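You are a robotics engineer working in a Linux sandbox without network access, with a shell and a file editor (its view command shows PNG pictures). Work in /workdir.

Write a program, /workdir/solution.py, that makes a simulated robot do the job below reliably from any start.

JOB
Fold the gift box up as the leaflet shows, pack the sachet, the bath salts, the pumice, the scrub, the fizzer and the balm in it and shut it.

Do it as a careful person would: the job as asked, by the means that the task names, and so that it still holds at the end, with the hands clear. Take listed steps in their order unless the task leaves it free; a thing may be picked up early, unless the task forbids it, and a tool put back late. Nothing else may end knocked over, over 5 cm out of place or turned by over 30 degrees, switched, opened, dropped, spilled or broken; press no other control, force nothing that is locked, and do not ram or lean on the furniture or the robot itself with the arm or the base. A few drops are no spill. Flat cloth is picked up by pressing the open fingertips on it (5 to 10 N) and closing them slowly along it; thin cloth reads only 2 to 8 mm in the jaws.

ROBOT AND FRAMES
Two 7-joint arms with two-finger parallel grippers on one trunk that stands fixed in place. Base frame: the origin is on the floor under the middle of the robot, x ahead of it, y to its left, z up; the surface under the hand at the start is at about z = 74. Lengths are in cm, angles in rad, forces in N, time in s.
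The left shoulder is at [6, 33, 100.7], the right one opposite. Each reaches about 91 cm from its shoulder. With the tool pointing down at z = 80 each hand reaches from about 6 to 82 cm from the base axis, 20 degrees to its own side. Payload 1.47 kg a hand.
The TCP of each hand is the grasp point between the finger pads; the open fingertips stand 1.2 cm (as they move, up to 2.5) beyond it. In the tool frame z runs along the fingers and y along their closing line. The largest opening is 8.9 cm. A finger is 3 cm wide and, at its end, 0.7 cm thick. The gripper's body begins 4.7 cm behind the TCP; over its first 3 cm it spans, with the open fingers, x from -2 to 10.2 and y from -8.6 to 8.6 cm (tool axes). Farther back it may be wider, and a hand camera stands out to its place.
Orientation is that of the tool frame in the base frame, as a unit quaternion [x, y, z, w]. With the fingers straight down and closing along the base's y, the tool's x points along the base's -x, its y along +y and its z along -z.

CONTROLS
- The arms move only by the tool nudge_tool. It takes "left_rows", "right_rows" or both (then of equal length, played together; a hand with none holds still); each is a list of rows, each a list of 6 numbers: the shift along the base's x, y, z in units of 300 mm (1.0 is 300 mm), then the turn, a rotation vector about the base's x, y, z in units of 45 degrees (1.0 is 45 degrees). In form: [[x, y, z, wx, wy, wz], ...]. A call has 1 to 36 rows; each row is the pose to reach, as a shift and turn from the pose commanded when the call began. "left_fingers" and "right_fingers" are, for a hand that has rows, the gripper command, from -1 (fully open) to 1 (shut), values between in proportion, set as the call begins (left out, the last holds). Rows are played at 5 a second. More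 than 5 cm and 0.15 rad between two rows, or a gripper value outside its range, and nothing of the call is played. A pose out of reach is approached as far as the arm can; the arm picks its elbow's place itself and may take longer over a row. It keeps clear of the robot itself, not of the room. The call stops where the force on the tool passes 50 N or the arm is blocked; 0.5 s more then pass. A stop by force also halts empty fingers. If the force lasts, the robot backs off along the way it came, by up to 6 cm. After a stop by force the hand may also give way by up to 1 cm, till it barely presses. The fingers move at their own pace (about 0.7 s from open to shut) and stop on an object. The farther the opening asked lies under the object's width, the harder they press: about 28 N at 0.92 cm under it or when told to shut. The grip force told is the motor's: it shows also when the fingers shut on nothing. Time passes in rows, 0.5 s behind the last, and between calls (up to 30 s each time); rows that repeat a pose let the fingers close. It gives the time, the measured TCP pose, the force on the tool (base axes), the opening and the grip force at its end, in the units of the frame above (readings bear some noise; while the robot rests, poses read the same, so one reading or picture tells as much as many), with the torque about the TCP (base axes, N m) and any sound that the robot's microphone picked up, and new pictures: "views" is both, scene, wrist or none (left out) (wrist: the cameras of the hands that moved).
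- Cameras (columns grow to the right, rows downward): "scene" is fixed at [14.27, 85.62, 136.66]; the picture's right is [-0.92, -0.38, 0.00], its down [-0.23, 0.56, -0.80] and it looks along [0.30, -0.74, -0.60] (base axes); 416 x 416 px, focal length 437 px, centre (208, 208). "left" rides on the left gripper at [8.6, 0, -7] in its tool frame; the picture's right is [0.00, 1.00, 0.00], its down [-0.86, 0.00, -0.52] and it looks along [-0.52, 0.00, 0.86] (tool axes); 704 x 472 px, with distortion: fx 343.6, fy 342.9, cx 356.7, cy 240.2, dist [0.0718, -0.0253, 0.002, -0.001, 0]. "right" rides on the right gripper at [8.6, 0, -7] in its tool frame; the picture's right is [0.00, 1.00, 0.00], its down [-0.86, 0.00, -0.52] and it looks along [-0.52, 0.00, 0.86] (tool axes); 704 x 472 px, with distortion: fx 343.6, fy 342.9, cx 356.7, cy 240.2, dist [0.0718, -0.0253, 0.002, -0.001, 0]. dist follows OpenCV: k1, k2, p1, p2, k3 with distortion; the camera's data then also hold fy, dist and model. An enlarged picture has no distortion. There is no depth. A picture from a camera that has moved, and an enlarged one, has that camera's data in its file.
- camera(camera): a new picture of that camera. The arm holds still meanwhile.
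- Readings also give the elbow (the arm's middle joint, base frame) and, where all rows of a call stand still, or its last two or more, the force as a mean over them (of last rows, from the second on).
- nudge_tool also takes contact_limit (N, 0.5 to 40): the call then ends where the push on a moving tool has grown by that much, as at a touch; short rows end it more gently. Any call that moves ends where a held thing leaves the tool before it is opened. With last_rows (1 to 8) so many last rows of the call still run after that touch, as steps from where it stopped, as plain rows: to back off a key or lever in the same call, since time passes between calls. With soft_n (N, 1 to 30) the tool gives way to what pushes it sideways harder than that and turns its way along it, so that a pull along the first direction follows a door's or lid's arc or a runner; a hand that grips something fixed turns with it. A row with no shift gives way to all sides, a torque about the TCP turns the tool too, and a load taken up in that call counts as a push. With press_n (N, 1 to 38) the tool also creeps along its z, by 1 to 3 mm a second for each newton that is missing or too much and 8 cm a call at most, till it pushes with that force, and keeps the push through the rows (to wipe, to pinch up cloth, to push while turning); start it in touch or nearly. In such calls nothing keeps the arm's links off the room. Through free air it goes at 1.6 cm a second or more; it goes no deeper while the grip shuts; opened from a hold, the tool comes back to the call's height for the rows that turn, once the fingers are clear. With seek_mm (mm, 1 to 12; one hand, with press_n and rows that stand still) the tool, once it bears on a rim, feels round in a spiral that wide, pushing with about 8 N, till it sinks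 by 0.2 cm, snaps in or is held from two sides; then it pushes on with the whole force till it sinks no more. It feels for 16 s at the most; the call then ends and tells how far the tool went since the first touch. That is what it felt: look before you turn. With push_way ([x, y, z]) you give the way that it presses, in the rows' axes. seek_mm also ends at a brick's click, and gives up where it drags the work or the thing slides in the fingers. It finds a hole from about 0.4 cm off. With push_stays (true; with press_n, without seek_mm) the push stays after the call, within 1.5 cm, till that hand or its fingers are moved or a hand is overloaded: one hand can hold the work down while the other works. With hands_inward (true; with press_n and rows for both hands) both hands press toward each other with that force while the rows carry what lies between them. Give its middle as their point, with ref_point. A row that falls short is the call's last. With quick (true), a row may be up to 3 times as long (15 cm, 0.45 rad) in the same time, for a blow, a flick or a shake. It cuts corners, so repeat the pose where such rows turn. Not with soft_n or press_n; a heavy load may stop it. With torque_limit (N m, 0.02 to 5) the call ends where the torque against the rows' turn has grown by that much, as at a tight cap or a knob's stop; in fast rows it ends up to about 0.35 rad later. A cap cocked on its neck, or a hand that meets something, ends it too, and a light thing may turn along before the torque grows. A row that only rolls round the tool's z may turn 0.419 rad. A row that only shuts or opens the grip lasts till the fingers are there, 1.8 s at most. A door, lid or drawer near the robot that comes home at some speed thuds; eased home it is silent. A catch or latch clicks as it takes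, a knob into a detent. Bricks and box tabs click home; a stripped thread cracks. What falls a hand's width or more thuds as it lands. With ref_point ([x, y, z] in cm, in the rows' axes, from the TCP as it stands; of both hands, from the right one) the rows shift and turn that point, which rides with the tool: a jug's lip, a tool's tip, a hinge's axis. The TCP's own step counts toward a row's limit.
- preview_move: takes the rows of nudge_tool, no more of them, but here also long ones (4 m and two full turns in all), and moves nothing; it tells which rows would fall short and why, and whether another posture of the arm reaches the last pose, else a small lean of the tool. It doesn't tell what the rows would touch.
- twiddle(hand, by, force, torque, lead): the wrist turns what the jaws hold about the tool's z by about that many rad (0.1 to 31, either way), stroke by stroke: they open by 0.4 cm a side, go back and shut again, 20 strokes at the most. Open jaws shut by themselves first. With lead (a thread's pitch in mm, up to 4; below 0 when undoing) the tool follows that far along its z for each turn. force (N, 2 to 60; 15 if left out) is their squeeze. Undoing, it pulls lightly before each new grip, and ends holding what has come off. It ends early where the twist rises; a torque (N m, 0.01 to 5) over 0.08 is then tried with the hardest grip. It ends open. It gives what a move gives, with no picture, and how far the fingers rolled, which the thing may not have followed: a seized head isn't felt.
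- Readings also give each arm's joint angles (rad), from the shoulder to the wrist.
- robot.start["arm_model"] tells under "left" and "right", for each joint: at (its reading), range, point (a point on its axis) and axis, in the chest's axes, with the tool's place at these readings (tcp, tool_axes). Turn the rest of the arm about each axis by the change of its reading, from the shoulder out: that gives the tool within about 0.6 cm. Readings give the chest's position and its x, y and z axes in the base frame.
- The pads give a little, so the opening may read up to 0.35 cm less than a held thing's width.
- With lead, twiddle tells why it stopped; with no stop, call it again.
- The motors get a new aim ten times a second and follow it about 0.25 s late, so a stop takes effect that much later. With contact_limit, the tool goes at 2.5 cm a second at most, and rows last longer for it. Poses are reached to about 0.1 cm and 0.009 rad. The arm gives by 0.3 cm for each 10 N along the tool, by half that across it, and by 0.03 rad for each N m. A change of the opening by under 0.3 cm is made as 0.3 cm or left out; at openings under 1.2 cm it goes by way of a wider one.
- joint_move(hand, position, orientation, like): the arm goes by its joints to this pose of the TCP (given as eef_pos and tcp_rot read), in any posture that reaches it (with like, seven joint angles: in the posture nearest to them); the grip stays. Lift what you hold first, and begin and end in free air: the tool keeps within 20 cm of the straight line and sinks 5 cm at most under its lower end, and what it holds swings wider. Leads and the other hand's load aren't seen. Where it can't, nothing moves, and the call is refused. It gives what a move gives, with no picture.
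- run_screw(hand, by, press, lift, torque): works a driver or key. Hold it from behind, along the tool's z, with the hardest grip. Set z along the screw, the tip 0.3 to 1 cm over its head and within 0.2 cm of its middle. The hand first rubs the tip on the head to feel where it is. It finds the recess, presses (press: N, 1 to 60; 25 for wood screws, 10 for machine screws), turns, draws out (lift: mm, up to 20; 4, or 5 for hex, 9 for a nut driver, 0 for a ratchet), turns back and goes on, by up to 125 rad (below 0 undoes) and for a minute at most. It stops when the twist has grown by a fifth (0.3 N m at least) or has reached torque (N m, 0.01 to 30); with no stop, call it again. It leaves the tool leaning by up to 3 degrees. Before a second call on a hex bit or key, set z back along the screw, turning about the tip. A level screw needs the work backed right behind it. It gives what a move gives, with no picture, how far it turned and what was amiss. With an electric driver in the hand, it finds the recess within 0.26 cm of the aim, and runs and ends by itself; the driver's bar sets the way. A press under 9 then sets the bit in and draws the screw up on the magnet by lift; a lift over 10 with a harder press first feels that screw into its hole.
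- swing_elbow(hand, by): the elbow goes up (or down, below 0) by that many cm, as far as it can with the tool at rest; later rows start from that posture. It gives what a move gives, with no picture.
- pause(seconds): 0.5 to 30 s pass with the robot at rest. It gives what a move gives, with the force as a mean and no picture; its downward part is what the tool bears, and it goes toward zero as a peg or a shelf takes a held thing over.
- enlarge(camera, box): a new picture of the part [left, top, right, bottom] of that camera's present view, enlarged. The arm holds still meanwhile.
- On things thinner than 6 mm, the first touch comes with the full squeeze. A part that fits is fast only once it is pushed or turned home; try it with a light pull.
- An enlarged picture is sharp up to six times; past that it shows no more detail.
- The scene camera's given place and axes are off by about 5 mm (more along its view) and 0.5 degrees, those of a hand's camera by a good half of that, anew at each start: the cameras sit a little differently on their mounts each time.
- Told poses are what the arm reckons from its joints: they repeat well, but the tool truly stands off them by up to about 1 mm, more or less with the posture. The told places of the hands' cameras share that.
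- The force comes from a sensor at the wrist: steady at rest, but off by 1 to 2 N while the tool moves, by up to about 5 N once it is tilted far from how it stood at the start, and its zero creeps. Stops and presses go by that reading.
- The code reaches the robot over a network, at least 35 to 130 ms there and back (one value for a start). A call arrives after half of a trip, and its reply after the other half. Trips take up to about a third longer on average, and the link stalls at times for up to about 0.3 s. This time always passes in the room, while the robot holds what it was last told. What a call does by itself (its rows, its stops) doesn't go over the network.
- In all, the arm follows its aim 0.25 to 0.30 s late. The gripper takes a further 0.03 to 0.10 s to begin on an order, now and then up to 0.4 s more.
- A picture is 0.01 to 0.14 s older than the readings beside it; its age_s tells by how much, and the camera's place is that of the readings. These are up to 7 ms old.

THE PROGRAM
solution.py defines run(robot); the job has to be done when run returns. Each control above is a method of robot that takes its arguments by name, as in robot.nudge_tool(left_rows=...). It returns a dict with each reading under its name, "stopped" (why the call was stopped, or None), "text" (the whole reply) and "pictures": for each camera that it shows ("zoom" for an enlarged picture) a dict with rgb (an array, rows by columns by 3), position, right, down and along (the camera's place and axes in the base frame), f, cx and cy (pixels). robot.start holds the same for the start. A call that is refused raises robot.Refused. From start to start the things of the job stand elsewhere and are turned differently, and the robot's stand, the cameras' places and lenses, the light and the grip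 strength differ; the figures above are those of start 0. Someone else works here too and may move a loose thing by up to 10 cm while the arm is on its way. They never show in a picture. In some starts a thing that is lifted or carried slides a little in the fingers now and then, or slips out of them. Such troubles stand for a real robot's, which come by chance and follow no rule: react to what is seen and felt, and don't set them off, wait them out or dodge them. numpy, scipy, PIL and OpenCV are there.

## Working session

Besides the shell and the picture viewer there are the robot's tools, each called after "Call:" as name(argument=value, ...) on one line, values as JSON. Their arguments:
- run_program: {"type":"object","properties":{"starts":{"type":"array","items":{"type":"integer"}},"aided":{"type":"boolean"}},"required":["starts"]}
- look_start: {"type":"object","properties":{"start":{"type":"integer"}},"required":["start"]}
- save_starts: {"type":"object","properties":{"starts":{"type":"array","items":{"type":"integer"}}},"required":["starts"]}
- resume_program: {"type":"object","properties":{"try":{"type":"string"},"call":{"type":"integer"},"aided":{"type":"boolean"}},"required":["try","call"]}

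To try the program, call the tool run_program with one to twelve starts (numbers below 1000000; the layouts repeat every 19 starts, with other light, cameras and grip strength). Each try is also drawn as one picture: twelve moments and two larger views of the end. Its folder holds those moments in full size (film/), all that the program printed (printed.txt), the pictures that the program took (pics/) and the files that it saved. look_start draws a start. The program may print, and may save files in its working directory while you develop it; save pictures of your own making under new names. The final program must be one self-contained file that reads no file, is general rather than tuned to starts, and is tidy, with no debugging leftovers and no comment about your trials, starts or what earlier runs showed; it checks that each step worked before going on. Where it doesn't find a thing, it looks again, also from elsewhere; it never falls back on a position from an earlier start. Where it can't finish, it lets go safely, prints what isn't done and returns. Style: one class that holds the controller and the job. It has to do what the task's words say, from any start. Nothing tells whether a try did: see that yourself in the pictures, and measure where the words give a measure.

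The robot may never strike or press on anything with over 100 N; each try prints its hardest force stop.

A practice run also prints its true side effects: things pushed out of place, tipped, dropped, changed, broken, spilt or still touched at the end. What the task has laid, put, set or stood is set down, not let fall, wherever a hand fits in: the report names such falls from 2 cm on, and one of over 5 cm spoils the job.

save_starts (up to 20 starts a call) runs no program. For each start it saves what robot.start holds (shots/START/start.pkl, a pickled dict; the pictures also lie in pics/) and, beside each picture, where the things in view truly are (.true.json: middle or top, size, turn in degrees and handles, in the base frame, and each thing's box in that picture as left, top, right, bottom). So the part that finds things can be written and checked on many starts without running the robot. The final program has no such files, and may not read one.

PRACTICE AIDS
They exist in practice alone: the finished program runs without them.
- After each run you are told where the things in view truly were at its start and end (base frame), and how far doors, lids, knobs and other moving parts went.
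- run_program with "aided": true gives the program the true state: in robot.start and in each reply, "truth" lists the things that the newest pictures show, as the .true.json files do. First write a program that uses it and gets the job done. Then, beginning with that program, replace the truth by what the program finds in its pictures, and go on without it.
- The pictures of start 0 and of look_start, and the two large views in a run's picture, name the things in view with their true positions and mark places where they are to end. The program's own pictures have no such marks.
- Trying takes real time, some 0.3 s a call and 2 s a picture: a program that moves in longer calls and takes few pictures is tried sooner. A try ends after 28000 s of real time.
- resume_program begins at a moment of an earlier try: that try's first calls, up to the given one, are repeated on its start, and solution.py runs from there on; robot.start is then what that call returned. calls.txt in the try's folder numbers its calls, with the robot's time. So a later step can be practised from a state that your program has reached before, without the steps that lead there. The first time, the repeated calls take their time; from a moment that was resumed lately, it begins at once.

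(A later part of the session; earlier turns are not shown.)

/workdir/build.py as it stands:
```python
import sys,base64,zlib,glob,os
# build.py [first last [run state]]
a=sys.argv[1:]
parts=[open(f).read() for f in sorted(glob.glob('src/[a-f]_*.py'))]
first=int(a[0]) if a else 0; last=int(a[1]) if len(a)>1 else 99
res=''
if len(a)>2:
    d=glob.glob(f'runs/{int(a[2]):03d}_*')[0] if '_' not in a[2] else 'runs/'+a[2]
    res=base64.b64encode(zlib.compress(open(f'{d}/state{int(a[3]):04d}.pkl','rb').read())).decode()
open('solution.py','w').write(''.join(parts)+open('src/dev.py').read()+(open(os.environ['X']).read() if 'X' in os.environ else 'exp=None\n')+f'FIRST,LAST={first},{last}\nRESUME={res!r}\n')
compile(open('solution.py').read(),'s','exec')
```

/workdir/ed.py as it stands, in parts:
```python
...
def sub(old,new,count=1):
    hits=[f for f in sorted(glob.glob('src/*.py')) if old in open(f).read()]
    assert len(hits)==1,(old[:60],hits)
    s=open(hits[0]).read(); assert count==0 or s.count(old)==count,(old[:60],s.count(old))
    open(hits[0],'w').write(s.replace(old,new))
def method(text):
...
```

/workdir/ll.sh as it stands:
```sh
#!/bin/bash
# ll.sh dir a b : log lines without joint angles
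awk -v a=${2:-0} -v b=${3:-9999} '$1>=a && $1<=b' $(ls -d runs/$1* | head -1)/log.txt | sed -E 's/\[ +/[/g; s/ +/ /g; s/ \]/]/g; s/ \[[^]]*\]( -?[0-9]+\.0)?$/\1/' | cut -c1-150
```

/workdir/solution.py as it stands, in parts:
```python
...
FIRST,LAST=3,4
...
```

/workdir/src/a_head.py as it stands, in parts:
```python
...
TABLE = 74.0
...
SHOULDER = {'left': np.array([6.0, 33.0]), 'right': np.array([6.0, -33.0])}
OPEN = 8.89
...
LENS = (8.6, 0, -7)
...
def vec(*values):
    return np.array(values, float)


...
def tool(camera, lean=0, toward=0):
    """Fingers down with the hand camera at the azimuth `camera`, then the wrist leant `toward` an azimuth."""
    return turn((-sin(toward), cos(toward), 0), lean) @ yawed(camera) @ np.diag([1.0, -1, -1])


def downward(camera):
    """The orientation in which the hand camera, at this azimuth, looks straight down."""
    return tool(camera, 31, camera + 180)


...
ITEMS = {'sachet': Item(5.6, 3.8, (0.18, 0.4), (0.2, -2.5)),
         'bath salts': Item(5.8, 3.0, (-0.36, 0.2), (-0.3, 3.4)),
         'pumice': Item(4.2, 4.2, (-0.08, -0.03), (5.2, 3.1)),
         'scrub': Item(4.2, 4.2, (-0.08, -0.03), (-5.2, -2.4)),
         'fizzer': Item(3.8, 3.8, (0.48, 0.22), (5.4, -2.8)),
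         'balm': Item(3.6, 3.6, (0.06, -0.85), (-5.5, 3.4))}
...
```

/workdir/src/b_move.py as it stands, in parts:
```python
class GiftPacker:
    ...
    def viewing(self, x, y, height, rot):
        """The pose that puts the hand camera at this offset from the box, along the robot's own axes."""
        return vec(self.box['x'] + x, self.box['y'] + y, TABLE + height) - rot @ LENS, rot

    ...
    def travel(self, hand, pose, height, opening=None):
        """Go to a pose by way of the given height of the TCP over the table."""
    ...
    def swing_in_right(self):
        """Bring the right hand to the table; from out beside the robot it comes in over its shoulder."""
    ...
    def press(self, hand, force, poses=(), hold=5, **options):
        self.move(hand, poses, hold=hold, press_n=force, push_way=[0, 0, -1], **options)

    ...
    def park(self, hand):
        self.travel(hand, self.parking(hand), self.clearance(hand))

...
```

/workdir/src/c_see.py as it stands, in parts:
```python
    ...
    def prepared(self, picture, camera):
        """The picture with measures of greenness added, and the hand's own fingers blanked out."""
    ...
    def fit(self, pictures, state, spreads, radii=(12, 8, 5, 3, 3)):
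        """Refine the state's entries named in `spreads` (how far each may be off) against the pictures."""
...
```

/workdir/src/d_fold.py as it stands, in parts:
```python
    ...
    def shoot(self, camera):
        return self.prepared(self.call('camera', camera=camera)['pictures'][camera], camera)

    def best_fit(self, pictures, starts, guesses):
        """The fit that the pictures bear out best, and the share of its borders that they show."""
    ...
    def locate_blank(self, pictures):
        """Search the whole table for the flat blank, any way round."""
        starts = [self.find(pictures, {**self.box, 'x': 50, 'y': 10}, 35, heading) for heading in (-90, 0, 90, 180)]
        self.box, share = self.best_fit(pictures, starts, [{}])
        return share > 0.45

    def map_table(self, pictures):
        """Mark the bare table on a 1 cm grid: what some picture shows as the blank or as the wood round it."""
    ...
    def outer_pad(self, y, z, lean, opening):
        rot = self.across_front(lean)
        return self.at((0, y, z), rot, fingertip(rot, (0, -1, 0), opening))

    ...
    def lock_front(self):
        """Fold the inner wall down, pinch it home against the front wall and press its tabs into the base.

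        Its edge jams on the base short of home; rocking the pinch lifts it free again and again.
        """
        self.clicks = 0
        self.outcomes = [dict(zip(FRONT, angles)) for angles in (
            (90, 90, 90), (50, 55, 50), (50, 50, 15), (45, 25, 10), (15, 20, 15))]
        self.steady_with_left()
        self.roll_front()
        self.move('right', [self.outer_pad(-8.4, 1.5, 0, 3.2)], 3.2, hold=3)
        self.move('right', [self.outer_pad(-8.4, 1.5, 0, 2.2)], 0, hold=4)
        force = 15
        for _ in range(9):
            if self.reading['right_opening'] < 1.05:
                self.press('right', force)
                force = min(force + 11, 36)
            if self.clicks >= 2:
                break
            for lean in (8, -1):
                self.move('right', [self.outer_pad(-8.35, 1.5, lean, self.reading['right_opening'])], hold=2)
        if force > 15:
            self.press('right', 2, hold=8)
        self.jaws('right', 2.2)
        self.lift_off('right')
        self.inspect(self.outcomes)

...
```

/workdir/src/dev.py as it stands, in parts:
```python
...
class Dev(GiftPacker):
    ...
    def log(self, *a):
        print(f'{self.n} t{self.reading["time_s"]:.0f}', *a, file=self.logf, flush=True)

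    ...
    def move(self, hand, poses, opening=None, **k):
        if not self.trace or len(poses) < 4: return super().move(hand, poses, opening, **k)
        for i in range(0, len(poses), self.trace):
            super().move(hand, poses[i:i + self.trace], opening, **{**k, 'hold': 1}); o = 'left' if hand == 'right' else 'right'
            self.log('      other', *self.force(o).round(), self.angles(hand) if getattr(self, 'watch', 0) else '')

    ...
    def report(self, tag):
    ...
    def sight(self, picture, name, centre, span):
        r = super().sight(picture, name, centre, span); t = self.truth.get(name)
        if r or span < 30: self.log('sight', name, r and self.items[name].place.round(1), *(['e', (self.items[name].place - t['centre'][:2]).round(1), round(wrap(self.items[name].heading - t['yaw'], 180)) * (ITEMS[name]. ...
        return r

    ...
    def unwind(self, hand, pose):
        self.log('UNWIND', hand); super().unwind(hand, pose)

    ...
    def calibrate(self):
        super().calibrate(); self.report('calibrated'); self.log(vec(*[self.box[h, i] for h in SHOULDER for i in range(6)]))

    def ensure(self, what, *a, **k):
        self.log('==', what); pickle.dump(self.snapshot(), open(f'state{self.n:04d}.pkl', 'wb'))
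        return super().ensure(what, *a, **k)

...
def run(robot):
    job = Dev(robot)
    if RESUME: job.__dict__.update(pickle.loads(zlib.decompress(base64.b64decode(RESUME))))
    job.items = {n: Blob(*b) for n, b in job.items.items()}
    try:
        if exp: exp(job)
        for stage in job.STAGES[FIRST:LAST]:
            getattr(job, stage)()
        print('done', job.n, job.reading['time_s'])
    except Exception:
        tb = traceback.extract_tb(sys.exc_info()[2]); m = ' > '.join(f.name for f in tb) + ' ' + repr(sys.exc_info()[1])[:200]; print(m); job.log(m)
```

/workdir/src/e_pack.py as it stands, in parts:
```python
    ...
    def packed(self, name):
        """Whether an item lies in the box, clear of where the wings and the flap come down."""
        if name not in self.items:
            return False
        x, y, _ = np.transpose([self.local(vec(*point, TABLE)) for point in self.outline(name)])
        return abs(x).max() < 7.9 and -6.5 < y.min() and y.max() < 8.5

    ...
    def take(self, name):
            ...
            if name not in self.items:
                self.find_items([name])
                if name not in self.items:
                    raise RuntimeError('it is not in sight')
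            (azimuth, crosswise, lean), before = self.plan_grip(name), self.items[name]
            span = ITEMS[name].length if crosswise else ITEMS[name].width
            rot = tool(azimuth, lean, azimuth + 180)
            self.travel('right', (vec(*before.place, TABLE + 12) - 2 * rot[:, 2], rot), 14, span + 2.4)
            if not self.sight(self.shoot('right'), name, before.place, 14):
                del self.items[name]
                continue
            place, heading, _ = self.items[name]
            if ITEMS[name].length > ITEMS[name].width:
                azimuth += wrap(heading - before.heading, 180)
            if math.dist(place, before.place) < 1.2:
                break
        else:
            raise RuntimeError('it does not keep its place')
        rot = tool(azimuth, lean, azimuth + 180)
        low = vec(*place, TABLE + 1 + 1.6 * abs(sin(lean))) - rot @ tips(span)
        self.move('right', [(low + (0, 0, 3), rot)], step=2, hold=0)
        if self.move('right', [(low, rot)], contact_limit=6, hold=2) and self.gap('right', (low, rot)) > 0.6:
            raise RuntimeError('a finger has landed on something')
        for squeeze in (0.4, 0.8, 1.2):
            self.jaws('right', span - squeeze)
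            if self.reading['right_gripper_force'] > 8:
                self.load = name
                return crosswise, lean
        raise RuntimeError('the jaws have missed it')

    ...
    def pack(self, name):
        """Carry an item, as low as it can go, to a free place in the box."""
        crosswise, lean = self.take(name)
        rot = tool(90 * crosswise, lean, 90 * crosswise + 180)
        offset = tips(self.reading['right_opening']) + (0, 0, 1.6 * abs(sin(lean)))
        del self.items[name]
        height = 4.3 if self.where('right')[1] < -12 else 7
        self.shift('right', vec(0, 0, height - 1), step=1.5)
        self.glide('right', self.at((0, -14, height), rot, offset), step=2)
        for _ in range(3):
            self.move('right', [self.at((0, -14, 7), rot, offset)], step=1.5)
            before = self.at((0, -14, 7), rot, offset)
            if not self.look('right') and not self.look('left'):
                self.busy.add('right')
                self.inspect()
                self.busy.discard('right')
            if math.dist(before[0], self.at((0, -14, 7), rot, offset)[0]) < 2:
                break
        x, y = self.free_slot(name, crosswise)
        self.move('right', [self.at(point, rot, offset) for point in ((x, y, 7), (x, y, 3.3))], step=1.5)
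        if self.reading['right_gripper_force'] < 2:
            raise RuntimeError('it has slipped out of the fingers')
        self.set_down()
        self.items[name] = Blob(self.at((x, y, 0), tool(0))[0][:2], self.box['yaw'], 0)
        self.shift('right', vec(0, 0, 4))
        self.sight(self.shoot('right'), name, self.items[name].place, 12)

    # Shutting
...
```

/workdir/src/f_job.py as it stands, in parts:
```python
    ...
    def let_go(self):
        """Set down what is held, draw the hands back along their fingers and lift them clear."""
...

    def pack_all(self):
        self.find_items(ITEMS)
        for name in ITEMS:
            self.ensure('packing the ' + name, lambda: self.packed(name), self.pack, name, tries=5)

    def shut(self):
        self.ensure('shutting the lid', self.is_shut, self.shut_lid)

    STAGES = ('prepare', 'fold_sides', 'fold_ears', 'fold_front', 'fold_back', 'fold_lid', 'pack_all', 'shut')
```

```bash
cd /workdir && cat > e.py <<'EOF'
from ed import *
sub('''        force = 15
        for _ in range(9):
            if self.reading['right_opening'] < 1.05:
                self.press('right', force)
                force = min(force + 11, 36)
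            if self.clicks >= 2:
                break
            for lean in (8, -1):
                self.move('right', [self.outer_pad(-8.35, 1.5, lean, self.reading['right_opening'])], hold=2)
''','''        force = 15
        for _ in range(9):
            for lean in (8, -1):
                self.move('right', [self.outer_pad(-8.35, 1.5, lean, self.reading['right_opening'])], hold=2)
            if self.clicks < 2 and self.reading['right_opening'] < 1.05:
                self.press('right', force)
                force = min(force + 11, 36)
            if self.clicks >= 2:
                break
''')
method('''
    def find_items(self, names, first=0):
        """Look over the table and into the box, from one place after another, till these items have been seen."""
        missing, x, y = list(names), self.box['x'], self.box['y']
        for name in names:
            self.items.pop(name, None)
        views = [(x + 4, -14, 42), (x - 2, y - 4, 30), (x + 14, -16, 36), (x - 8, -18, 34), (x, -2, 30)]
        for view in views[first:] + views[:first]:
            rot = tool(15, np.clip(view[0] - 25, 10, 33), 195)
            self.travel('right', (vec(*view) + (0, 0, TABLE) - rot @ LENS, rot), 20, OPEN)
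            picture = self.shoot('right')
            missing = [name for name in missing if not self.sight(picture, name, view, 30)]
            if not missing:
                return

    def spy(self, name):
        """Look for an item from where the hand hovers over it, and from beside there in case of glare."""
        start, rot = self.aim['right']
        for offset in ((0, 0, 0), (-6, 0, 2), (0, 6, 2)):
            self.move('right', [(start + offset, rot)])
            if self.sight(self.shoot('right'), name, self.items[name].place, 14):
                return True
        return False
''')
sub('''            if not self.sight(self.shoot('right'), name, before.place, 14):
''','''            if not self.spy(name):
''')
sub('''        self.move('right', [(low + (0, 0, 3), rot)], step=2, hold=0)
''','''        self.move('right', [(low + (0, 0, height), rot) for height in (8, 3)], step=2, hold=0)
''')
sub('''        self.sight(self.shoot('right'), name, self.items[name].place, 12)
''','''        self.spy(name)
''')
method('''
    def pack_all(self):
        self.find_items(ITEMS)
        for _ in range(3):
            for name in ITEMS:
                self.ensure('packing the ' + name, lambda: self.packed(name), self.pack, name, tries=5)
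            laid = dict(self.items)
            self.find_items(ITEMS, first=1)
            self.items = {**laid, **self.items}
            if all(map(self.packed, ITEMS)):
                return
        raise RuntimeError('not everything stays in the box')

    def survey(self):
        """Find the blank and the bare table round it; where it doesn't show, look from other places."""
        pictures = [self.prepared(picture, camera) for camera, picture in self.robot.start['pictures'].items()]
        self.locate_blank(pictures)
        self.unwind('left', self.viewing(2, 16, 50, downward(0)))
        self.swing_in_right()
        for _ in range(3):
            before, pictures = (self.box['x'], self.box['y']), [self.shoot('right')]
            for view in ((2, 16, 50, downward(0)), (6, 0, 50, downward(-20)), (6, 12, 50, tool(30, 25, 210))):
                self.move('left', [self.viewing(*view)], OPEN)
                pictures.append(self.shoot('left'))
            if self.locate_blank(pictures) and math.dist(before, (self.box['x'], self.box['y'])) < 5:
                return self.map_table(pictures)
        raise RuntimeError('the blank is not in sight')

    def calibrate(self):
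        """Find how the hand cameras sit on their mounts, from views of the flat blank."""
        pictures = []
        self.travel('left', self.viewing(2, 24, 40, downward(0)), 14)
        for hand, views in (('right', [(1, -9, 30, downward(40)), (-2, -6, 24, downward(85))]),
                            ('left', [(2, 10, 34, downward(0)), (0, 16, 24, tool(90))])):
            for view in views:
                self.travel(hand, self.viewing(*view), 14, OPEN)
                pictures.append(self.shoot(hand))
            self.park(hand)
            pictures.append(self.shoot(hand))
        spreads = {(hand, i): 0.3 for hand in SHOULDER for i in range(6)}
        state = self.fit(pictures, self.box, {**spreads, 'x': 1, 'y': 1, 'yaw': 3})
        if any(found < 0.5 * shown for found, shown in (self.support([picture], state) for picture in pictures)):
            raise RuntimeError('the pictures of the blank disagree')
        self.box = state

    def prepare(self):
        self.survey()
        self.ensure('calibrating the hand cameras', lambda: ('left', 0) in self.box, self.calibrate)
''')
sub('''    STAGES = ('prepare', 'fold_sides', 'fold_ears', 'fold_front', 'fold_back', 'fold_lid', 'pack_all', 'shut')
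''','''    def stages(self):
        return [('finding the blank', self.prepare), ('the side walls', self.fold_sides), ('the ears', self.fold_ears),
                ('the front wall', self.fold_front), ('the back wall', self.fold_back),
                ('the wings and the flap', self.fold_lid), ('packing', self.pack_all), ('shutting the lid', self.shut)]

    def work(self):
        stages = self.stages()
        for index, (_, stage) in enumerate(stages):
            try:
                stage()
            except (RuntimeError, self.robot.Refused) as trouble:
                self.let_go()
                print(f'Stopped, since {trouble}. Not done:', ', '.join(what for what, _ in stages[index:]))
                return
        print('The box is folded, packed and shut.')
''')
s=open('src/dev.py').read()
s=s.replace('''        for stage in job.STAGES[FIRST:LAST]:
            getattr(job, stage)()
''','''        for _, stage in job.stages()[FIRST:LAST]:
            stage()
''')
s=s.replace('''        super().calibrate(); self.report('calibrated')''','''        sup=self.support
        def support(*a):
            r=sup(*a); self.log('cal', r[0], r[1]); return r
        self.support=support
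        try: super().calibrate()
        finally: del self.support
        self.report('calibrated')''')
open('src/dev.py','w').write(s)
EOF
python3 e.py; sed -n '/def locate_blank/,/def map_table/p' src/d_fold.py; python3 build.py
```

```text
    def locate_blank(self, pictures):
        """Search the whole table for the flat blank, any way round."""
        starts = [self.find(pictures, {**self.box, 'x': 50, 'y': 10}, 35, heading) for heading in (-90, 0, 90, 180)]
        self.box, share = self.best_fit(pictures, starts, [{}])
        return share > 0.45

    def map_table(self, pictures):
```

```bash
cd /workdir && cat > e.py <<'EOF'
from ed import *
sub('''        self.box, share = self.best_fit(pictures, starts, [{}])
        return share > 0.45
''','''        self.box, share = self.best_fit(pictures, starts, [{}])
        if share <= 0.45:
            self.box.update(x=np.clip(self.box['x'], 35, 65), y=np.clip(self.box['y'], 0, 30))
        return share > 0.45
''')
EOF
python3 e.py; python3 build.py
```

```text
(no output)
```

Call:
run_program(starts=[190,191,193,195,198,204], aided=true)

```text
start 190: the program ran to its end; ended at 693 s after 428 calls; force stops 0; side effects: gift box is still touched; picture: runs/067_start190/film.png
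truly, at the start (base frame, cm): gift box middle [38.0, 16.4, 74.1], turned 2.0 degrees; sachet middle [53.0, -29.7, 75.6], turned -125.0 degrees; gift box inside top [38.0, 16.6, 74.3], turned 2.0 degrees; bath salts middle [33.9, -25.4, 75.7], turned -134.0 degrees; pumice middle [46.2, -24.1, 75.5], turned -129.0 degrees; scrub middle [39.3, -18.7, 75.6], turned -137.0 degrees; fizzer middle [47.5, -36.5, 75.6], turned -129.0 degrees; balm middle [40.7, -31.0, 75.4], turned -119.0 degrees; gift box right front ear middle [50.4, 6.1, 74.1], turned to -0.0 degrees (shut 90.0, open 0.0); gift box wall top middle [38.5, 3.1, 74.1], turned to -0.0 degrees (shut 90.0, open 0.0); gift box front wall middle [38.4, 5.8, 74.1], turned to -0.0 degrees (shut 90.0, open 0.0); gift box inner wall middle [38.6, 0.4, 74.1], turned to 0.0 degrees (shut 90.0, open 0.0); gift box leaflet middle [65.7, 12.9, 87.3], turned -95.0 degrees; gift box right side middle [50.1, 16.8, 74.1], turned to 0.0 degrees (shut 90.0, open 0.0); gift box left front ear middle [26.4, 5.2, 74.1], turned to -0.0 degrees (shut 90.0, open 0.0); pink toiletry tray middle [43.5, -27.5, 74.6], turned -129.0 degrees
truly, at the end (base frame, cm): gift box middle [41.0, 16.2, 74.1], turned -12.0 degrees; sachet middle [53.0, -29.7, 75.6], turned -125.0 degrees; gift box inside top [41.0, 16.4, 74.3], turned -12.0 degrees; bath salts middle [33.9, -25.4, 75.7], turned -134.0 degrees; pumice middle [46.2, -24.1, 75.5], turned -129.0 degrees; scrub middle [39.3, -18.7, 75.6], turned -137.0 degrees; fizzer middle [47.5, -36.5, 75.6], turned -129.0 degrees; balm middle [40.7, -31.0, 75.4], turned -119.0 degrees; gift box back wall middle [43.2, 26.6, 74.1], turned to -0.0 degrees (shut 90.0, open 0.0); gift box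 left back ear middle [35.8, 25.4, 76.6], turned to 89.3 degrees (shut 90.0, open 0.0); gift box left side middle [31.5, 18.3, 76.6], turned to 89.4 degrees (shut 90.0, open 0.0); gift box right back ear middle [49.6, 22.5, 76.7], turned to 85.9 degrees (shut 90.0, open 0.0); gift box right side middle [50.5, 14.1, 76.6], turned to 87.2 degrees (shut 90.0, open 0.0); gift box left front ear middle [32.7, 9.9, 76.6], turned to 86.9 degrees (shut 90.0, open 0.0); gift box front wall middle [38.9, 6.8, 76.1], turned to 52.1 degrees (shut 90.0, open 0.0); gift box inner wall middle [39.0, 7.5, 79.5], turned to 71.7 degrees (shut 90.0, open 0.0)
truly, parts that move: gift box right front ear turns from 90 (shut) to 0 (open) degrees: -0 at the start, -27.9 to 142.3 on the way, 85.2 at the end; gift box wall top turns from 90 (shut) to 0 (open) degrees: -0 at the start, -0 to 61.1 on the way, 34.6 at the end; gift box front wall turns from 90 (shut) to 0 (open) degrees: -0 at the start, -0 to 90.8 on the way, 52.1 at the end; gift box inner wall turns from 90 (shut) to 0 (open) degrees: 0 at the start, 0 to 122.1 on the way, 71.7 at the end; gift box right side turns from 90 (shut) to 0 (open) degrees: 0 at the start, 0 to 146.6 on the way, 87.2 at the end; gift box left front ear turns from 90 (shut) to 0 (open) degrees: -0 at the start, -61.1 to 144.9 on the way, 86.9 at the end; gift box lid turns from 90 (shut) to 0 (open) degrees: 0 at the start, 0 to 0.3 on the way, -0 at the end; gift box back wall turns from 90 (shut) to 0 (open) degrees: -0 at the start, -7.2 to 2.7 on the way, -0 at the end
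run > fold_front > ensure > ensure RuntimeError('the front wall has failed')

start 191: the program ran to its end; ended at 669 s after 420 calls; force stops 0; side effects: gift box is still touched; picture: runs/067_start191/film.png
truly, at the start (base frame, cm): gift box middle [67.9, 23.4, 74.1], turned 38.0 degrees; sachet middle [58.6, -13.4, 75.6], turned 65.0 degrees; gift box inside top [67.8, 23.6, 74.3], turned 38.0 degrees; bath salts middle [78.1, -14.5, 75.7], turned 56.0 degrees; pumice middle [66.2, -17.9, 75.5], turned 61.0 degrees; scrub middle [74.0, -22.0, 75.6], turned 53.0 degrees; fizzer middle [62.8, -5.8, 75.6], turned 61.0 degrees; balm middle [70.5, -10.2, 75.4], turned 71.0 degrees; gift box left back ear middle [51.9, 24.2, 74.1], turned to 0.0 degrees (shut 90.0, open 0.0); gift box left side middle [58.4, 16.0, 74.1], turned to 0.0 degrees (shut 90.0, open 0.0); gift box left lid wing middle [46.2, 33.0, 74.1], turned to 0.0 degrees (shut 90.0, open 0.0); gift box left front ear middle [65.1, 7.5, 74.1], turned to -0.0 degrees (shut 90.0, open 0.0); gift box back wall middle [61.3, 31.7, 74.1], turned to -0.0 degrees (shut 90.0, open 0.0); gift box lid middle [55.1, 39.6, 74.1], turned to -0.0 degrees (shut 90.0, open 0.0); gift box front wall middle [74.4, 15.1, 74.1], turned to -0.0 degrees (shut 90.0, open 0.0); gift box lid flap middle [49.2, 47.2, 74.1], turned to 0.0 degrees (shut 90.0, open 0.0)
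truly, at the end (base frame, cm): gift box middle [60.3, 25.2, 74.1], turned 0.0 degrees; sachet middle [58.6, -13.4, 75.6], turned 65.0 degrees; gift box inside top [60.3, 25.4, 74.3], turned 0.0 degrees; bath salts middle [78.1, -14.5, 75.7], turned 56.0 degrees; pumice middle [66.2, -17.9, 75.5], turned 61.0 degrees; scrub middle [74.0, -22.0, 75.6], turned 53.0 degrees; fizzer middle [62.8, -5.8, 75.6], turned 61.0 degrees; balm middle [70.5, -10.2, 75.4], turned 71.0 degrees; gift box back wall middle [60.3, 35.8, 74.2], turned to 0.0 degrees (shut 90.0, open 0.0); gift box left back ear middle [53.3, 33.0, 76.7], turned to 92.8 degrees (shut 90.0, open 0.0); gift box right back ear middle [67.5, 33.0, 76.7], turned to 89.0 degrees (shut 90.0, open 0.0); gift box left side middle [50.5, 25.3, 76.6], turned to 87.3 degrees (shut 90.0, open 0.0); gift box right side middle [70.1, 25.1, 76.6], turned to 85.7 degrees (shut 90.0, open 0.0); gift box inner wall middle [60.2, 16.3, 79.5], turned to 71.9 degrees (shut 90.0, open 0.0); gift box front wall middle [60.2, 15.6, 76.1], turned to 52.0 degrees (shut 90.0, open 0.0); gift box left front ear middle [53.3, 17.3, 76.7], turned to 86.0 degrees (shut 90.0, open 0.0)
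truly, parts that move: gift box left back ear turns from 90 (shut) to 0 (open) degrees: 0 at the start, -27.9 to 157.5 on the way, 92.8 at the end; gift box left side turns from 90 (shut) to 0 (open) degrees: 0 at the start, 0 to 146.6 on the way, 87.3 at the end; gift box left lid wing turns from 90 (shut) to 0 (open) degrees: 0 at the start, 0 to 0.1 on the way, 0.1 at the end; gift box left front ear turns from 90 (shut) to 0 (open) degrees: -0 at the start, -27.9 to 145.7 on the way, 86 at the end; gift box back wall turns from 90 (shut) to 0 (open) degrees: -0 at the start, -0 to 2.3 on the way, 0 at the end; gift box lid turns from 90 (shut) to 0 (open) degrees: -0 at the start, -0 to -0 on the way, -0 at the end; gift box front wall turns from 90 (shut) to 0 (open) degrees: -0 at the start, -0 to 91.6 on the way, 52 at the end; gift box lid flap turns from 90 (shut) to 0 (open) degrees: 0 at the start, 0 to 0 on the way, 0 at the end
run > fold_front > ensure > ensure RuntimeError('the front wall has failed')

start 193: the program ran to its end; ended at 658 s after 402 calls; force stops 1, the hardest at 50 N; side effects: gift box is still touched; picture: runs/067_start193/film.png
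truly, at the start (base frame, cm): gift box middle [57.6, 26.9, 74.1], turned -8.0 degrees; sachet middle [55.6, -4.4, 75.6], turned -16.0 degrees; gift box inside top [57.7, 27.0, 74.3], turned -8.0 degrees; bath salts middle [57.4, -23.9, 75.7], turned -25.0 degrees; pumice middle [52.3, -12.6, 75.5], turned -20.0 degrees; scrub middle [49.4, -20.8, 75.6], turned -28.0 degrees; fizzer middle [63.7, -7.4, 75.6], turned -20.0 degrees; balm middle [60.6, -15.6, 75.4], turned -10.0 degrees; gift box left front ear middle [44.2, 17.9, 74.1], turned to -0.0 degrees (shut 90.0, open 0.0); gift box front wall middle [56.1, 16.4, 74.1], turned to -0.0 degrees (shut 90.0, open 0.0); gift box left side middle [45.7, 28.6, 74.1], turned to 0.0 degrees (shut 90.0, open 0.0); gift box wall top middle [55.8, 13.7, 74.1], turned to -0.0 degrees (shut 90.0, open 0.0); gift box inner wall middle [55.4, 11.0, 74.1], turned to 0.0 degrees (shut 90.0, open 0.0); pink toiletry tray middle [56.5, -14.1, 74.6], turned -20.0 degrees; gift box left back ear middle [47.2, 39.0, 74.1], turned to 0.0 degrees (shut 90.0, open 0.0); gift box back wall middle [59.1, 37.3, 74.1], turned to -0.0 degrees (shut 90.0, open 0.0)
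truly, at the end (base frame, cm): gift box middle [49.4, 24.8, 74.1], turned -2.0 degrees; sachet middle [55.6, -4.4, 75.6], turned -16.0 degrees; gift box inside top [49.4, 24.9, 74.3], turned -2.0 degrees; bath salts middle [57.4, -23.9, 75.7], turned -25.0 degrees; pumice middle [52.3, -12.6, 75.5], turned -20.0 degrees; scrub middle [49.4, -20.8, 75.6], turned -28.0 degrees; fizzer middle [63.7, -7.4, 75.6], turned -20.0 degrees; balm middle [60.6, -15.6, 75.4], turned -10.0 degrees; gift box back wall middle [49.8, 35.3, 74.1], turned to 0.0 degrees (shut 90.0, open 0.0); gift box left back ear middle [42.8, 32.8, 76.5], turned to 89.1 degrees (shut 90.0, open 0.0); gift box right back ear middle [56.7, 32.4, 76.6], turned to 89.7 degrees (shut 90.0, open 0.0); gift box left side middle [39.8, 25.1, 76.6], turned to 90.4 degrees (shut 90.0, open 0.0); gift box right side middle [59.1, 24.5, 76.6], turned to 89.0 degrees (shut 90.0, open 0.0); gift box inner wall middle [49.2, 17.3, 76.7], turned to 95.2 degrees (shut 90.0, open 0.0); gift box wall top middle [49.2, 16.9, 79.0], turned to 83.9 degrees (shut 90.0, open 0.0); gift box front wall middle [49.2, 16.6, 76.6], turned to 89.4 degrees (shut 90.0, open 0.0)
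truly, parts that move: gift box left front ear turns from 90 (shut) to 0 (open) degrees: -0 at the start, -54.7 to 142.7 on the way, 89.6 at the end; gift box front wall turns from 90 (shut) to 0 (open) degrees: -0 at the start, -0 to 90.7 on the way, 89.4 at the end; gift box left side turns from 90 (shut) to 0 (open) degrees: 0 at the start, 0 to 153.4 on the way, 90.4 at the end; gift box wall top turns from 90 (shut) to 0 (open) degrees: -0 at the start, -0 to 98.4 on the way, 83.9 at the end; gift box inner wall turns from 90 (shut) to 0 (open) degrees: 0 at the start, 0 to 109.6 on the way, 95.2 at the end; gift box left back ear turns from 90 (shut) to 0 (open) degrees: 0 at the start, -54.7 to 151.2 on the way, 89.1 at the end; gift box back wall turns from 90 (shut) to 0 (open) degrees: -0 at the start, -0 to -0 on the way, 0 at the end; gift box lid turns from 90 (shut) to 0 (open) degrees: 0 at the start, 0 to 0 on the way, -0 at the end
the front wall: stopped in row 2 (left hand): the force on the tool passed its limit at 50 N (the readings are from after the stop); the commanded pose is now the measured one
run > fold_front > ensure > ensure RuntimeError('the front wall has failed')

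start 195: the program ran to its end; ended at 630 s after 397 calls; force stops 0; side effects: gift box is still touched; picture: runs/067_start195/film.png
truly, at the start (base frame, cm): gift box middle [44.0, 20.7, 74.1], turned 35.0 degrees; sachet middle [57.7, -27.7, 75.6], turned -167.0 degrees; gift box inside top [43.9, 20.8, 74.3], turned 35.0 degrees; bath salts middle [46.6, -11.7, 75.7], turned -176.0 degrees; pumice middle [56.6, -19.0, 75.5], turned -171.0 degrees; scrub middle [55.1, -10.3, 75.6], turned -179.0 degrees; fizzer middle [49.2, -29.1, 75.6], turned -171.0 degrees; balm middle [47.9, -20.4, 75.4], turned -161.0 degrees; gift box wall top middle [51.7, 9.8, 74.1], turned to -0.0 degrees (shut 90.0, open 0.0); gift box front wall middle [50.1, 12.0, 74.1], turned to -0.0 degrees (shut 90.0, open 0.0); gift box inner wall middle [53.2, 7.6, 74.1], turned to -0.0 degrees (shut 90.0, open 0.0); gift box left front ear middle [40.3, 5.0, 74.1], turned to -0.0 degrees (shut 90.0, open 0.0); gift box left side middle [34.2, 13.8, 74.1], turned to 0.0 degrees (shut 90.0, open 0.0); gift box right front ear middle [60.1, 18.8, 74.1], turned to -0.0 degrees (shut 90.0, open 0.0); gift box right side middle [53.9, 27.6, 74.1], turned to 0.0 degrees (shut 90.0, open 0.0); pink toiletry tray middle [52.2, -19.7, 74.6], turned -171.0 degrees
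truly, at the end (base frame, cm): gift box middle [45.4, 23.3, 74.1], turned 14.0 degrees; sachet middle [57.7, -27.7, 75.6], turned -167.0 degrees; gift box inside top [45.3, 23.5, 74.3], turned 14.0 degrees; bath salts middle [46.6, -11.7, 75.7], turned -176.0 degrees; pumice middle [56.6, -19.0, 75.5], turned -171.0 degrees; scrub middle [55.1, -10.3, 75.6], turned -179.0 degrees; fizzer middle [49.2, -29.1, 75.6], turned -171.0 degrees; balm middle [47.9, -20.4, 75.4], turned -161.0 degrees; gift box back wall middle [42.8, 33.6, 74.2], turned to 0.0 degrees (shut 90.0, open 0.0); gift box left back ear middle [36.8, 29.4, 76.5], turned to 88.0 degrees (shut 90.0, open 0.0); gift box right back ear middle [50.3, 32.7, 76.6], turned to 87.0 degrees (shut 90.0, open 0.0); gift box left side middle [36.0, 21.0, 76.6], turned to 90.4 degrees (shut 90.0, open 0.0); gift box right side middle [54.8, 25.6, 76.6], turned to 89.1 degrees (shut 90.0, open 0.0); gift box inner wall middle [47.2, 16.1, 76.6], turned to 93.9 degrees (shut 90.0, open 0.0); gift box wall top middle [47.2, 15.7, 79.0], turned to 85.2 degrees (shut 90.0, open 0.0); gift box front wall middle [47.3, 15.4, 76.6], turned to 89.4 degrees (shut 90.0, open 0.0)
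truly, parts that move: gift box wall top turns from 90 (shut) to 0 (open) degrees: -0 at the start, -0 to 98.5 on the way, 85.2 at the end; gift box front wall turns from 90 (shut) to 0 (open) degrees: -0 at the start, -0 to 90.7 on the way, 89.4 at the end; gift box inner wall turns from 90 (shut) to 0 (open) degrees: -0 at the start, -0 to 109.7 on the way, 93.9 at the end; gift box left front ear turns from 90 (shut) to 0 (open) degrees: -0 at the start, -66 to 142.8 on the way, 89.6 at the end; gift box left side turns from 90 (shut) to 0 (open) degrees: 0 at the start, 0 to 156.9 on the way, 90.4 at the end; gift box right front ear turns from 90 (shut) to 0 (open) degrees: -0 at the start, -27.9 to 138.9 on the way, 89.6 at the end; gift box right side turns from 90 (shut) to 0 (open) degrees: 0 at the start, 0 to 146.6 on the way, 89.1 at the end; gift box right back ear turns from 90 (shut) to 0 (open) degrees: 0 at the start, -27.9 to 149.1 on the way, 87 at the end
the front wall: the edge of the inner wall slipped off the pad
run > fold_front > ensure > ensure RuntimeError('the front wall has failed')

start 198: the program ran to its end; ended at 354 s after 241 calls; force stops 0; side effects: none; picture: runs/067_start198/film.png
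truly, at the start (base frame, cm): gift box middle [66.1, 29.2, 74.1], turned -4.0 degrees; sachet middle [68.0, -24.9, 75.6], turned 172.0 degrees; gift box inside top [66.2, 29.4, 74.3], turned -4.0 degrees; bath salts middle [63.3, -5.9, 75.7], turned 163.0 degrees; pumice middle [70.0, -16.3, 75.5], turned 168.0 degrees; scrub middle [71.7, -7.7, 75.6], turned 160.0 degrees; fizzer middle [59.5, -23.1, 75.6], turned 168.0 degrees; balm middle [61.4, -14.5, 75.4], turned 178.0 degrees; gift box left front ear middle [53.3, 19.4, 74.1], turned to -0.0 degrees (shut 90.0, open 0.0); gift box left side middle [54.1, 30.1, 74.1], turned to 0.0 degrees (shut 90.0, open 0.0); gift box wall top middle [65.2, 15.9, 74.1], turned to -0.0 degrees (shut 90.0, open 0.0); gift box front wall middle [65.4, 18.6, 74.1], turned to -0.0 degrees (shut 90.0, open 0.0); gift box inner wall middle [65.0, 13.2, 74.1], turned to -0.0 degrees (shut 90.0, open 0.0); gift box left back ear middle [54.9, 40.6, 74.1], turned to 0.0 degrees (shut 90.0, open 0.0); gift box back wall middle [66.9, 39.7, 74.1], turned to -0.0 degrees (shut 90.0, open 0.0)
truly, at the end (base frame, cm): gift box middle [63.2, 18.7, 74.2], turned -1.0 degrees; sachet middle [68.0, -24.9, 75.6], turned 172.0 degrees; gift box inside top [63.2, 18.8, 74.3], turned -1.0 degrees; bath salts middle [63.3, -5.9, 75.7], turned 163.0 degrees; pumice middle [70.0, -16.3, 75.5], turned 168.0 degrees; scrub middle [71.7, -7.7, 75.6], turned 160.0 degrees; fizzer middle [59.5, -23.1, 75.6], turned 168.0 degrees; balm middle [61.4, -14.5, 75.4], turned 178.0 degrees; gift box inner wall middle [63.0, 2.7, 74.2], turned to 0.0 degrees (shut 90.0, open 0.0); gift box wall top middle [63.0, 5.4, 74.2], turned to 0.1 degrees (shut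 90.0, open 0.0); gift box front wall middle [63.1, 8.1, 74.2], turned to 0.1 degrees (shut 90.0, open 0.0); gift box left back ear middle [52.1, 29.0, 76.4], turned to -28.1 degrees (shut 90.0, open 0.0); gift box back wall middle [63.3, 29.3, 74.2], turned to 0.0 degrees (shut 90.0, open 0.0); gift box left front ear middle [51.8, 8.4, 76.4], turned to -28.1 degrees (shut 90.0, open 0.0); gift box right front ear middle [74.8, 7.8, 75.4], turned to 0.0 degrees (shut 90.0, open 0.0); gift box lid middle [63.4, 39.3, 74.2], turned to -0.0 degrees (shut 90.0, open 0.0)
truly, parts that move: gift box left front ear turns from 90 (shut) to 0 (open) degrees: -0 at the start, -54.4 to -0 on the way, -28.1 at the end; gift box left side turns from 90 (shut) to 0 (open) degrees: 0 at the start, 0 to 153.4 on the way, 82.9 at the end; gift box wall top turns from 90 (shut) to 0 (open) degrees: -0 at the start, -0 to 0.1 on the way, 0.1 at the end; gift box front wall turns from 90 (shut) to 0 (open) degrees: -0 at the start, -0 to 0.1 on the way, 0.1 at the end; gift box inner wall turns from 90 (shut) to 0 (open) degrees: -0 at the start, -0 to -0 on the way, 0 at the end; gift box left back ear turns from 90 (shut) to 0 (open) degrees: 0 at the start, -54.4 to 0 on the way, -28.1 at the end; gift box back wall turns from 90 (shut) to 0 (open) degrees: -0 at the start, -0 to -0 on the way, 0 at the end; gift box lid turns from 90 (shut) to 0 (open) degrees: 0 at the start, 0 to 0 on the way, -0 at the end
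the far wall: the left hand does not get to its place
the far wall: the left hand does not get to its place
the far wall: the left hand does not get to its place
run > fold_sides > ensure > ensure RuntimeError('the far wall has failed')

start 204: the program ran to its end; ended at 903 s after 590 calls; force stops 0; side effects: pressed on wall step with the arm or base; picture: runs/067_start204/film.png
truly, at the start (base frame, cm): gift box middle [33.8, 13.2, 74.1], turned -10.0 degrees; sachet middle [26.6, -21.1, 75.6], turned 16.0 degrees; gift box inside top [33.9, 13.3, 74.3], turned -10.0 degrees; bath salts middle [38.7, -36.5, 75.7], turned 7.0 degrees; scrub middle [30.3, -38.3, 75.6], turned 4.0 degrees; fizzer middle [35.1, -19.2, 75.6], turned 12.0 degrees; balm middle [36.9, -27.8, 75.4], turned 22.0 degrees; gift box right front ear middle [43.8, 0.5, 74.1], turned to -0.0 degrees (shut 90.0, open 0.0); gift box inner wall middle [31.0, -2.6, 74.1], turned to 0.0 degrees (shut 90.0, open 0.0); gift box wall top middle [31.5, 0.1, 74.1], turned to -0.0 degrees (shut 90.0, open 0.0); gift box right side middle [45.7, 11.1, 74.1], turned to 0.0 degrees (shut 90.0, open 0.0); gift box leaflet middle [67.4, 9.1, 87.3], turned -96.0 degrees; gift box front wall middle [32.0, 2.7, 74.1], turned to -0.0 degrees (shut 90.0, open 0.0); pink toiletry tray middle [32.6, -28.8, 74.6], turned 12.0 degrees; gift box right back ear middle [47.5, 21.4, 74.1], turned to 0.0 degrees (shut 90.0, open 0.0); gift box left front ear middle [20.1, 4.7, 74.1], turned to -0.0 degrees (shut 90.0, open 0.0)
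truly, at the end (base frame, cm): gift box middle [42.0, 20.0, 74.1], turned 0.0 degrees; sachet middle [42.1, 17.6, 75.3], turned 0.0 degrees; gift box inside top [42.0, 20.1, 74.3], turned 0.0 degrees; bath salts middle [38.7, -36.5, 75.7], turned 7.0 degrees; pumice middle [28.3, -29.7, 75.5], turned 12.0 degrees; fizzer middle [35.1, -19.2, 75.6], turned 12.0 degrees; balm middle [36.9, -27.8, 75.4], turned 22.0 degrees; gift box lid flap middle [42.0, 42.9, 89.0], turned to 55.1 degrees (shut 90.0, open 0.0); gift box wall top middle [42.0, 12.1, 79.0], turned to 81.0 degrees (shut 90.0, open 0.0); gift box right front ear middle [48.8, 12.1, 76.6], turned to 89.6 degrees (shut 90.0, open 0.0); gift box front wall middle [42.0, 11.8, 76.6], turned to 89.5 degrees (shut 90.0, open 0.0); gift box inner wall middle [42.0, 12.5, 76.7], turned to 98.1 degrees (shut 90.0, open 0.0); gift box leaflet middle [67.4, 9.1, 87.3], turned -96.0 degrees; gift box lid middle [42.0, 37.9, 81.7], turned to 18.7 degrees (shut 90.0, open 0.0); gift box right lid wing middle [50.8, 36.8, 83.2], turned to 100.8 degrees (shut 90.0, open 0.0); gift box left lid wing middle [33.2, 36.8, 83.2], turned to 101.4 degrees (shut 90.0, open 0.0)
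truly, parts that move: gift box right front ear turns from 90 (shut) to 0 (open) degrees: -0 at the start, -27.9 to 140.1 on the way, 89.6 at the end; gift box inner wall turns from 90 (shut) to 0 (open) degrees: 0 at the start, 0 to 109.8 on the way, 98.1 at the end; gift box wall top turns from 90 (shut) to 0 (open) degrees: -0 at the start, -0 to 98.1 on the way, 81 at the end; gift box right side turns from 90 (shut) to 0 (open) degrees: 0 at the start, 0 to 146.5 on the way, 88.8 at the end; gift box front wall turns from 90 (shut) to 0 (open) degrees: -0 at the start, -0 to 90.6 on the way, 89.5 at the end; gift box right back ear turns from 90 (shut) to 0 (open) degrees: 0 at the start, -27.9 to 151 on the way, 88.4 at the end; gift box left front ear turns from 90 (shut) to 0 (open) degrees: -0 at the start, -59 to 143.4 on the way, 89.6 at the end; gift box back wall turns from 90 (shut) to 0 (open) degrees: -0 at the start, -0 to 26.2 on the way, 26.2 at the end
the near wall: the edge of the near wall slipped off the pad
packing the bath salts: stopped in row 8 (right hand): the arm was blocked (forearm on something outside); the commanded pose is now the measured one
packing the bath salts: stopped in row 4 (right hand): the arm was blocked (forearm on something outside); the commanded pose is now the measured one
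packing the bath salts: stopped in row 4 (right hand): the arm was blocked (forearm on something outside); the commanded pose is now the measured one
packing the bath salts: stopped in row 4 (right hand): the arm was blocked (forearm on something outside); the commanded pose is now the measured one
packing the bath salts: stopped in row 4 (right hand): the arm was blocked (forearm on something outside); the commanded pose is now the measured one
run > pack_all > ensure > ensure RuntimeError('packing the bath salts has failed')
```

```bash
cd /workdir; cat > fl.sh <<'EOF'
#!/bin/bash
# fl.sh dir "stage" [count]: compact log from a stage on
d=$(ls -d runs/$1* | head -1); n=$(grep "== $2" $d/log.txt | head -1 | cut -d' ' -f1)
./ll.sh $1 $n | sed -E 's/ t[0-9]+ / /; s/\. (move|\w+) ([lr]) /\2 /; s/ -?[0-9]+\.0$//' | cut -c1-${4:-105} | awk '{k=$2 $3 $4 $5; if(k!=p) print; p=k}' | head -${3:-50}
EOF
chmod +x fl.sh; for s in 190 191; do echo "## $s"; ./fl.sh 067_start$s "the front wall" 48; done
```

```text
## 190
267 look30 r 171/219 39.82 15.65 -12.3 e(-0.1 0.1 -0.3) nw94 nfe84 nbe89 fw86 ffe81 fbe85
267 == the front wall
268 r [10.21 -16.82 18.66] [0.4 0.6 -0.7] 0.0 g22
269 r [0.03 -14.58 11.54] [0.6 0.6 -0.1] 8.88 g0
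270 r [0.01 -14.51 3.95] [0.4 0.9 -0.1] 8.88 g0
271 look31 r 48/63 39.94 15.75 -12.3 e(-0.1 0.3 -0.3) nw94 nfe84 nbe89 fw86 ffe81 fbe85
272 r [0.05 -14.4 -0.19] [0.3 0.9 -0.3] 8.88 g0
273 r [0.03 -14.43 -0.85] [0.4 0.6 0.3] 8.88 g0
274 r [0.04 -14.47 -0.96] [-0.7 -0.1 4.8] 8.91 g2
275 r [0.19 -13.75 -0.97] [0.1 -11.5 4.1] 8.91 g0
276 r [0.21 -13.48 0.29] [0.5 -12.1 1.1] 8.91 g1
277 r [0.21 -11.11 3.31] [-0.4 -9. 9.3] 8.91 g1
278 r [-0.03 -15.72 6.39] [0.4 0.6 -0.4] 8.88 g0
279 look32 r 45/57 40.14 16.01 -12.3 e(0.0 0.2 0.7) wt12/6 iw13/19 nw94 nfe83 nbe89 fw86 ffe81 fbe85
280 r [-0.16 -16. 9.64] [0.3 0.6 -0.5] 8.88 g0
281 r [0.04 -20.19 9.62] [0.1 1.1 -0.1] 0.0 g20
282 r [-0.02 -20.2 8.06] [0.5 0.8 -0.6] 0.0 g20
283 r [0.04 -10.79 8.13] [0.7 -1.3 0.] 0.0 g20
284 r [0.08 -6.85 7.58] [0.2 -1.4 0.2] 0.0 g20
285 r [-0.02 -14.19 5.86] [-0. 0.1 -0.8] 0.0 g20
286 r [0.01 -14.13 5.72] [-0.3 -0.2 -0.8] 5.01 g0
287 r [0.05 -7.07 6.1] [-0.6 -4.4 0.8] 5.01 g1
288 r [0.07 -6.49 5.35] [-2.1 -5.9 2.6] 4.65 g3
289 STOP stopped in row 8 (right hand): the held thing left the tool; the commanded pose is now the measu
289 r [0.25 -6.45 4.66] [-1.9 -4.4 2.4] 3.99 g0
290 r [0.3 -6.41 4.54] [-3.7 -14.4 15.7] 4.08 g1
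291 r [0.15 -6.44 3.24] [1.6 -2.2 5.9] 4.11 g2
292 r [0.14 -6.41 2.44] [0.2 -2.3 5.8] 4.11 g2
293 r [0.06 -6.41 1.52] [0.4 -1.7 3.5] 4.2 g4
294 r [0.03 -6.81 1.31] [1.3 -1.7 -0.2] 3.45 g6
295 r [0.08 -7.99 1.35] [-2.2 -10.8 2.5] 0.93 g24
296 r [0.07 -7.86 1.44] [2.4 1.9 -0.9] 1.23 g28
297 r [0.09 -8. 1.4] [-0.2 -5.9 0.9] 0.96 g22
298 r [0.09 -7.99 1.39] [-4.9 -11.1 13.8] 0.96 g22
299 r [0.08 -7.88 1.41] [-0.6 -0.2 10.4] 1.23 g28
300 r [0.11 -8. 1.32] [-4.9 -10.5 12.8] 0.96 g23
301 r [0.11 -7.99 1.3] [-7.8 -14.1 24.2] 0.96 g23
302 r [0.13 -7.83 1.29] [-4.3 -2.6 20.2] 1.23 g28
303 r [0.16 -8. 1.16] [-7. -13.2 22.6] 0.96 g22
304 r [0.34 -7.99 0.44] [-7.4 -15.6 29.] 0.96 g22
305 r [0.36 -7.82 0.27] [-2.3 -3.3 24.3] 1.41 g26
306 r [0.34 -7.98 0.41] [-7.4 -17. 30.5] 0.96 g26
307 r [0.35 -7.98 0.41] [-8.9 -18.5 35.4] 0.96 g26
308 r [0.37 -7.83 0.27] [-3.7 -4.7 28.8] 1.35 g26
309 r [0.35 -7.98 0.36] [-8.4 -16.9 35.8] 0.96 g21
310 r [0.35 -8. 0.37] [-8. -16.9 35.6] 0.93 g19
311 r [0.38 -7.83 0.27] [-2.8 -3.4 29.5] 1.35 g25
312 r [0.39 -7.99 0.4] [-8.5 -17.3 36.] 0.93 g27
## 191
273 look29 r 176/277 59.40 24.87 -1.3 e(-0.1 0.1 -0.3) nw87 nfe84 nbe92 fw87 ffe79 fbe88
273 == the front wall
274 r [4.42 -17.11 19.04] [0. -0. -0.1] 0.0 g21
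275 r [0.05 -14.48 11.62] [0.1 0. 0.] 8.89 g0
276 r [0.05 -14.6 4.04] [0.1 -0.3 0.] 8.89 g0
277 look30 r 51/63 59.34 24.91 -1.3 e(-0.2 0.1 -0.3) nw87 nfe84 nbe92 fw87 ffe79 fbe88
278 r [0.03 -14.38 -0.18] [0.1 -0.2 -0.2] 8.89 g0
279 r [0.03 -14.38 -0.87] [0. 0. -0.1] 8.89 g0
280 r [0.02 -14.42 -0.98] [-0.8 -0.8 4.2] 8.91 g1
281 r [0.25 -13.79 -1.01] [-4.1 -10.8 6.] 8.91 g1
282 r [0.31 -13.59 0.06] [-1. -10.7 0.3] 8.91 g2
283 r [0.34 -11.39 3.21] [-0.6 -9.3 6.8] 8.91 g1
284 r [0.01 -15.77 6.34] [0.2 -0.2 -0.1] 8.89 g0
285 look31 r 41/51 59.51 25.11 -0.9 e(-0.2 0.1 0.1) wt12/16 iw11/5 nw87 nfe84 nbe92 fw87 ffe79 fbe88
286 r [-0.24 -15.99 9.53] [0.2 -0.4 -0.1] 8.89 g0
287 r [0.01 -20.19 9.55] [0.1 -0.4 -0.4] 0.0 g20
288 r [-0. -20.2 7.98] [0. -0.1 -0.1] 0.0 g20
289 r [-0.03 -10.78 8.13] [0.5 -2.2 1.6] 0.0 g20
290 r [0.04 -6.99 7.44] [-0.6 -3.4 0.9] 0.0 g22
291 r [0.02 -14.21 5.77] [0. -0.1 -0.3] 0.0 g20
292 r [0.05 -14.13 5.64] [0.4 -0.7 -0.2] 4.95 g0
293 r [0.12 -7.24 6.04] [-1.3 -5.7 0.7] 5.04 g1
294 r [0.21 -6.58 5.66] [-1.9 -5.8 4.6] 4.51 g4
295 STOP stopped in row 4 (right hand): the held thing left the tool; the commanded pose is now the measu
295 r [0.23 -6.39 5.45] [0. -2.6 2.1] 4.2 g1
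296 r [0.3 -6.31 4.26] [2.6 -3. 6.9] 4.29 g2
297 r [0.31 -6.34 3.54] [4.2 -0.5 8.4] 4.31 g3
298 r [0.33 -6.4 2.82] [3. -1.4 8.9] 4.36 g4
299 r [0.34 -6.42 2.16] [3.8 -1.5 10.8] 4.44 g5
300 r [0.23 -6.84 2.1] [0.3 -4.3 10.1] 3.52 g9
301 r [0.23 -7.85 1.74] [-2.4 -8.7 8.] 0.92 g28
302 r [0.18 -7.74 1.75] [7. 4.6 3.] 1.28 g28
303 r [0.19 -7.9 1.7] [-0.3 -5.1 5.8] 0.92 g25
304 r [0.2 -7.89 1.69] [-4.6 -9. 13.4] 0.92 g24
305 r [0.22 -7.74 1.73] [3.1 1.8 11.1] 1.28 g28
306 r [0.19 -7.86 1.62] [-4.6 -9.4 14.] 0.92 g22
307 r [0.2 -7.85 1.61] [-7.8 -13. 23.4] 0.92 g22
308 r [0.24 -7.72 1.6] [-3. -3.5 22.8] 1.32 g28
309 r [0.25 -7.87 1.49] [-8.8 -13.4 25.4] 0.92 g27
310 r [0.27 -7.86 1.48] [-13.3 -17.3 33.9] 0.92 g27
311 r [0.33 -7.68 1.44] [-5.6 -6.5 30.3] 1.36 g26
312 r [0.4 -7.82 0.98] [-8.5 -14.1 29.1] 0.92 g28
313 r [0.41 -7.81 0.98] [-12. -17.2 34.6] 0.92 g28
314 r [0.46 -7.66 0.83] [-1.8 -4. 29.1] 1.43 g26
315 r [0.49 -7.78 0.76] [-8.3 -15.5 32.8] 0.99 g28
316 r [0.49 -7.77 0.76] [-9.6 -16.9 35.2] 0.99 g28
317 r [0.51 -7.67 0.67] [0.7 -2.5 29.8] 1.41 g25
318 r [0.52 -7.74 0.73] [-8.7 -15.6 35.6] 1.08 g18
```

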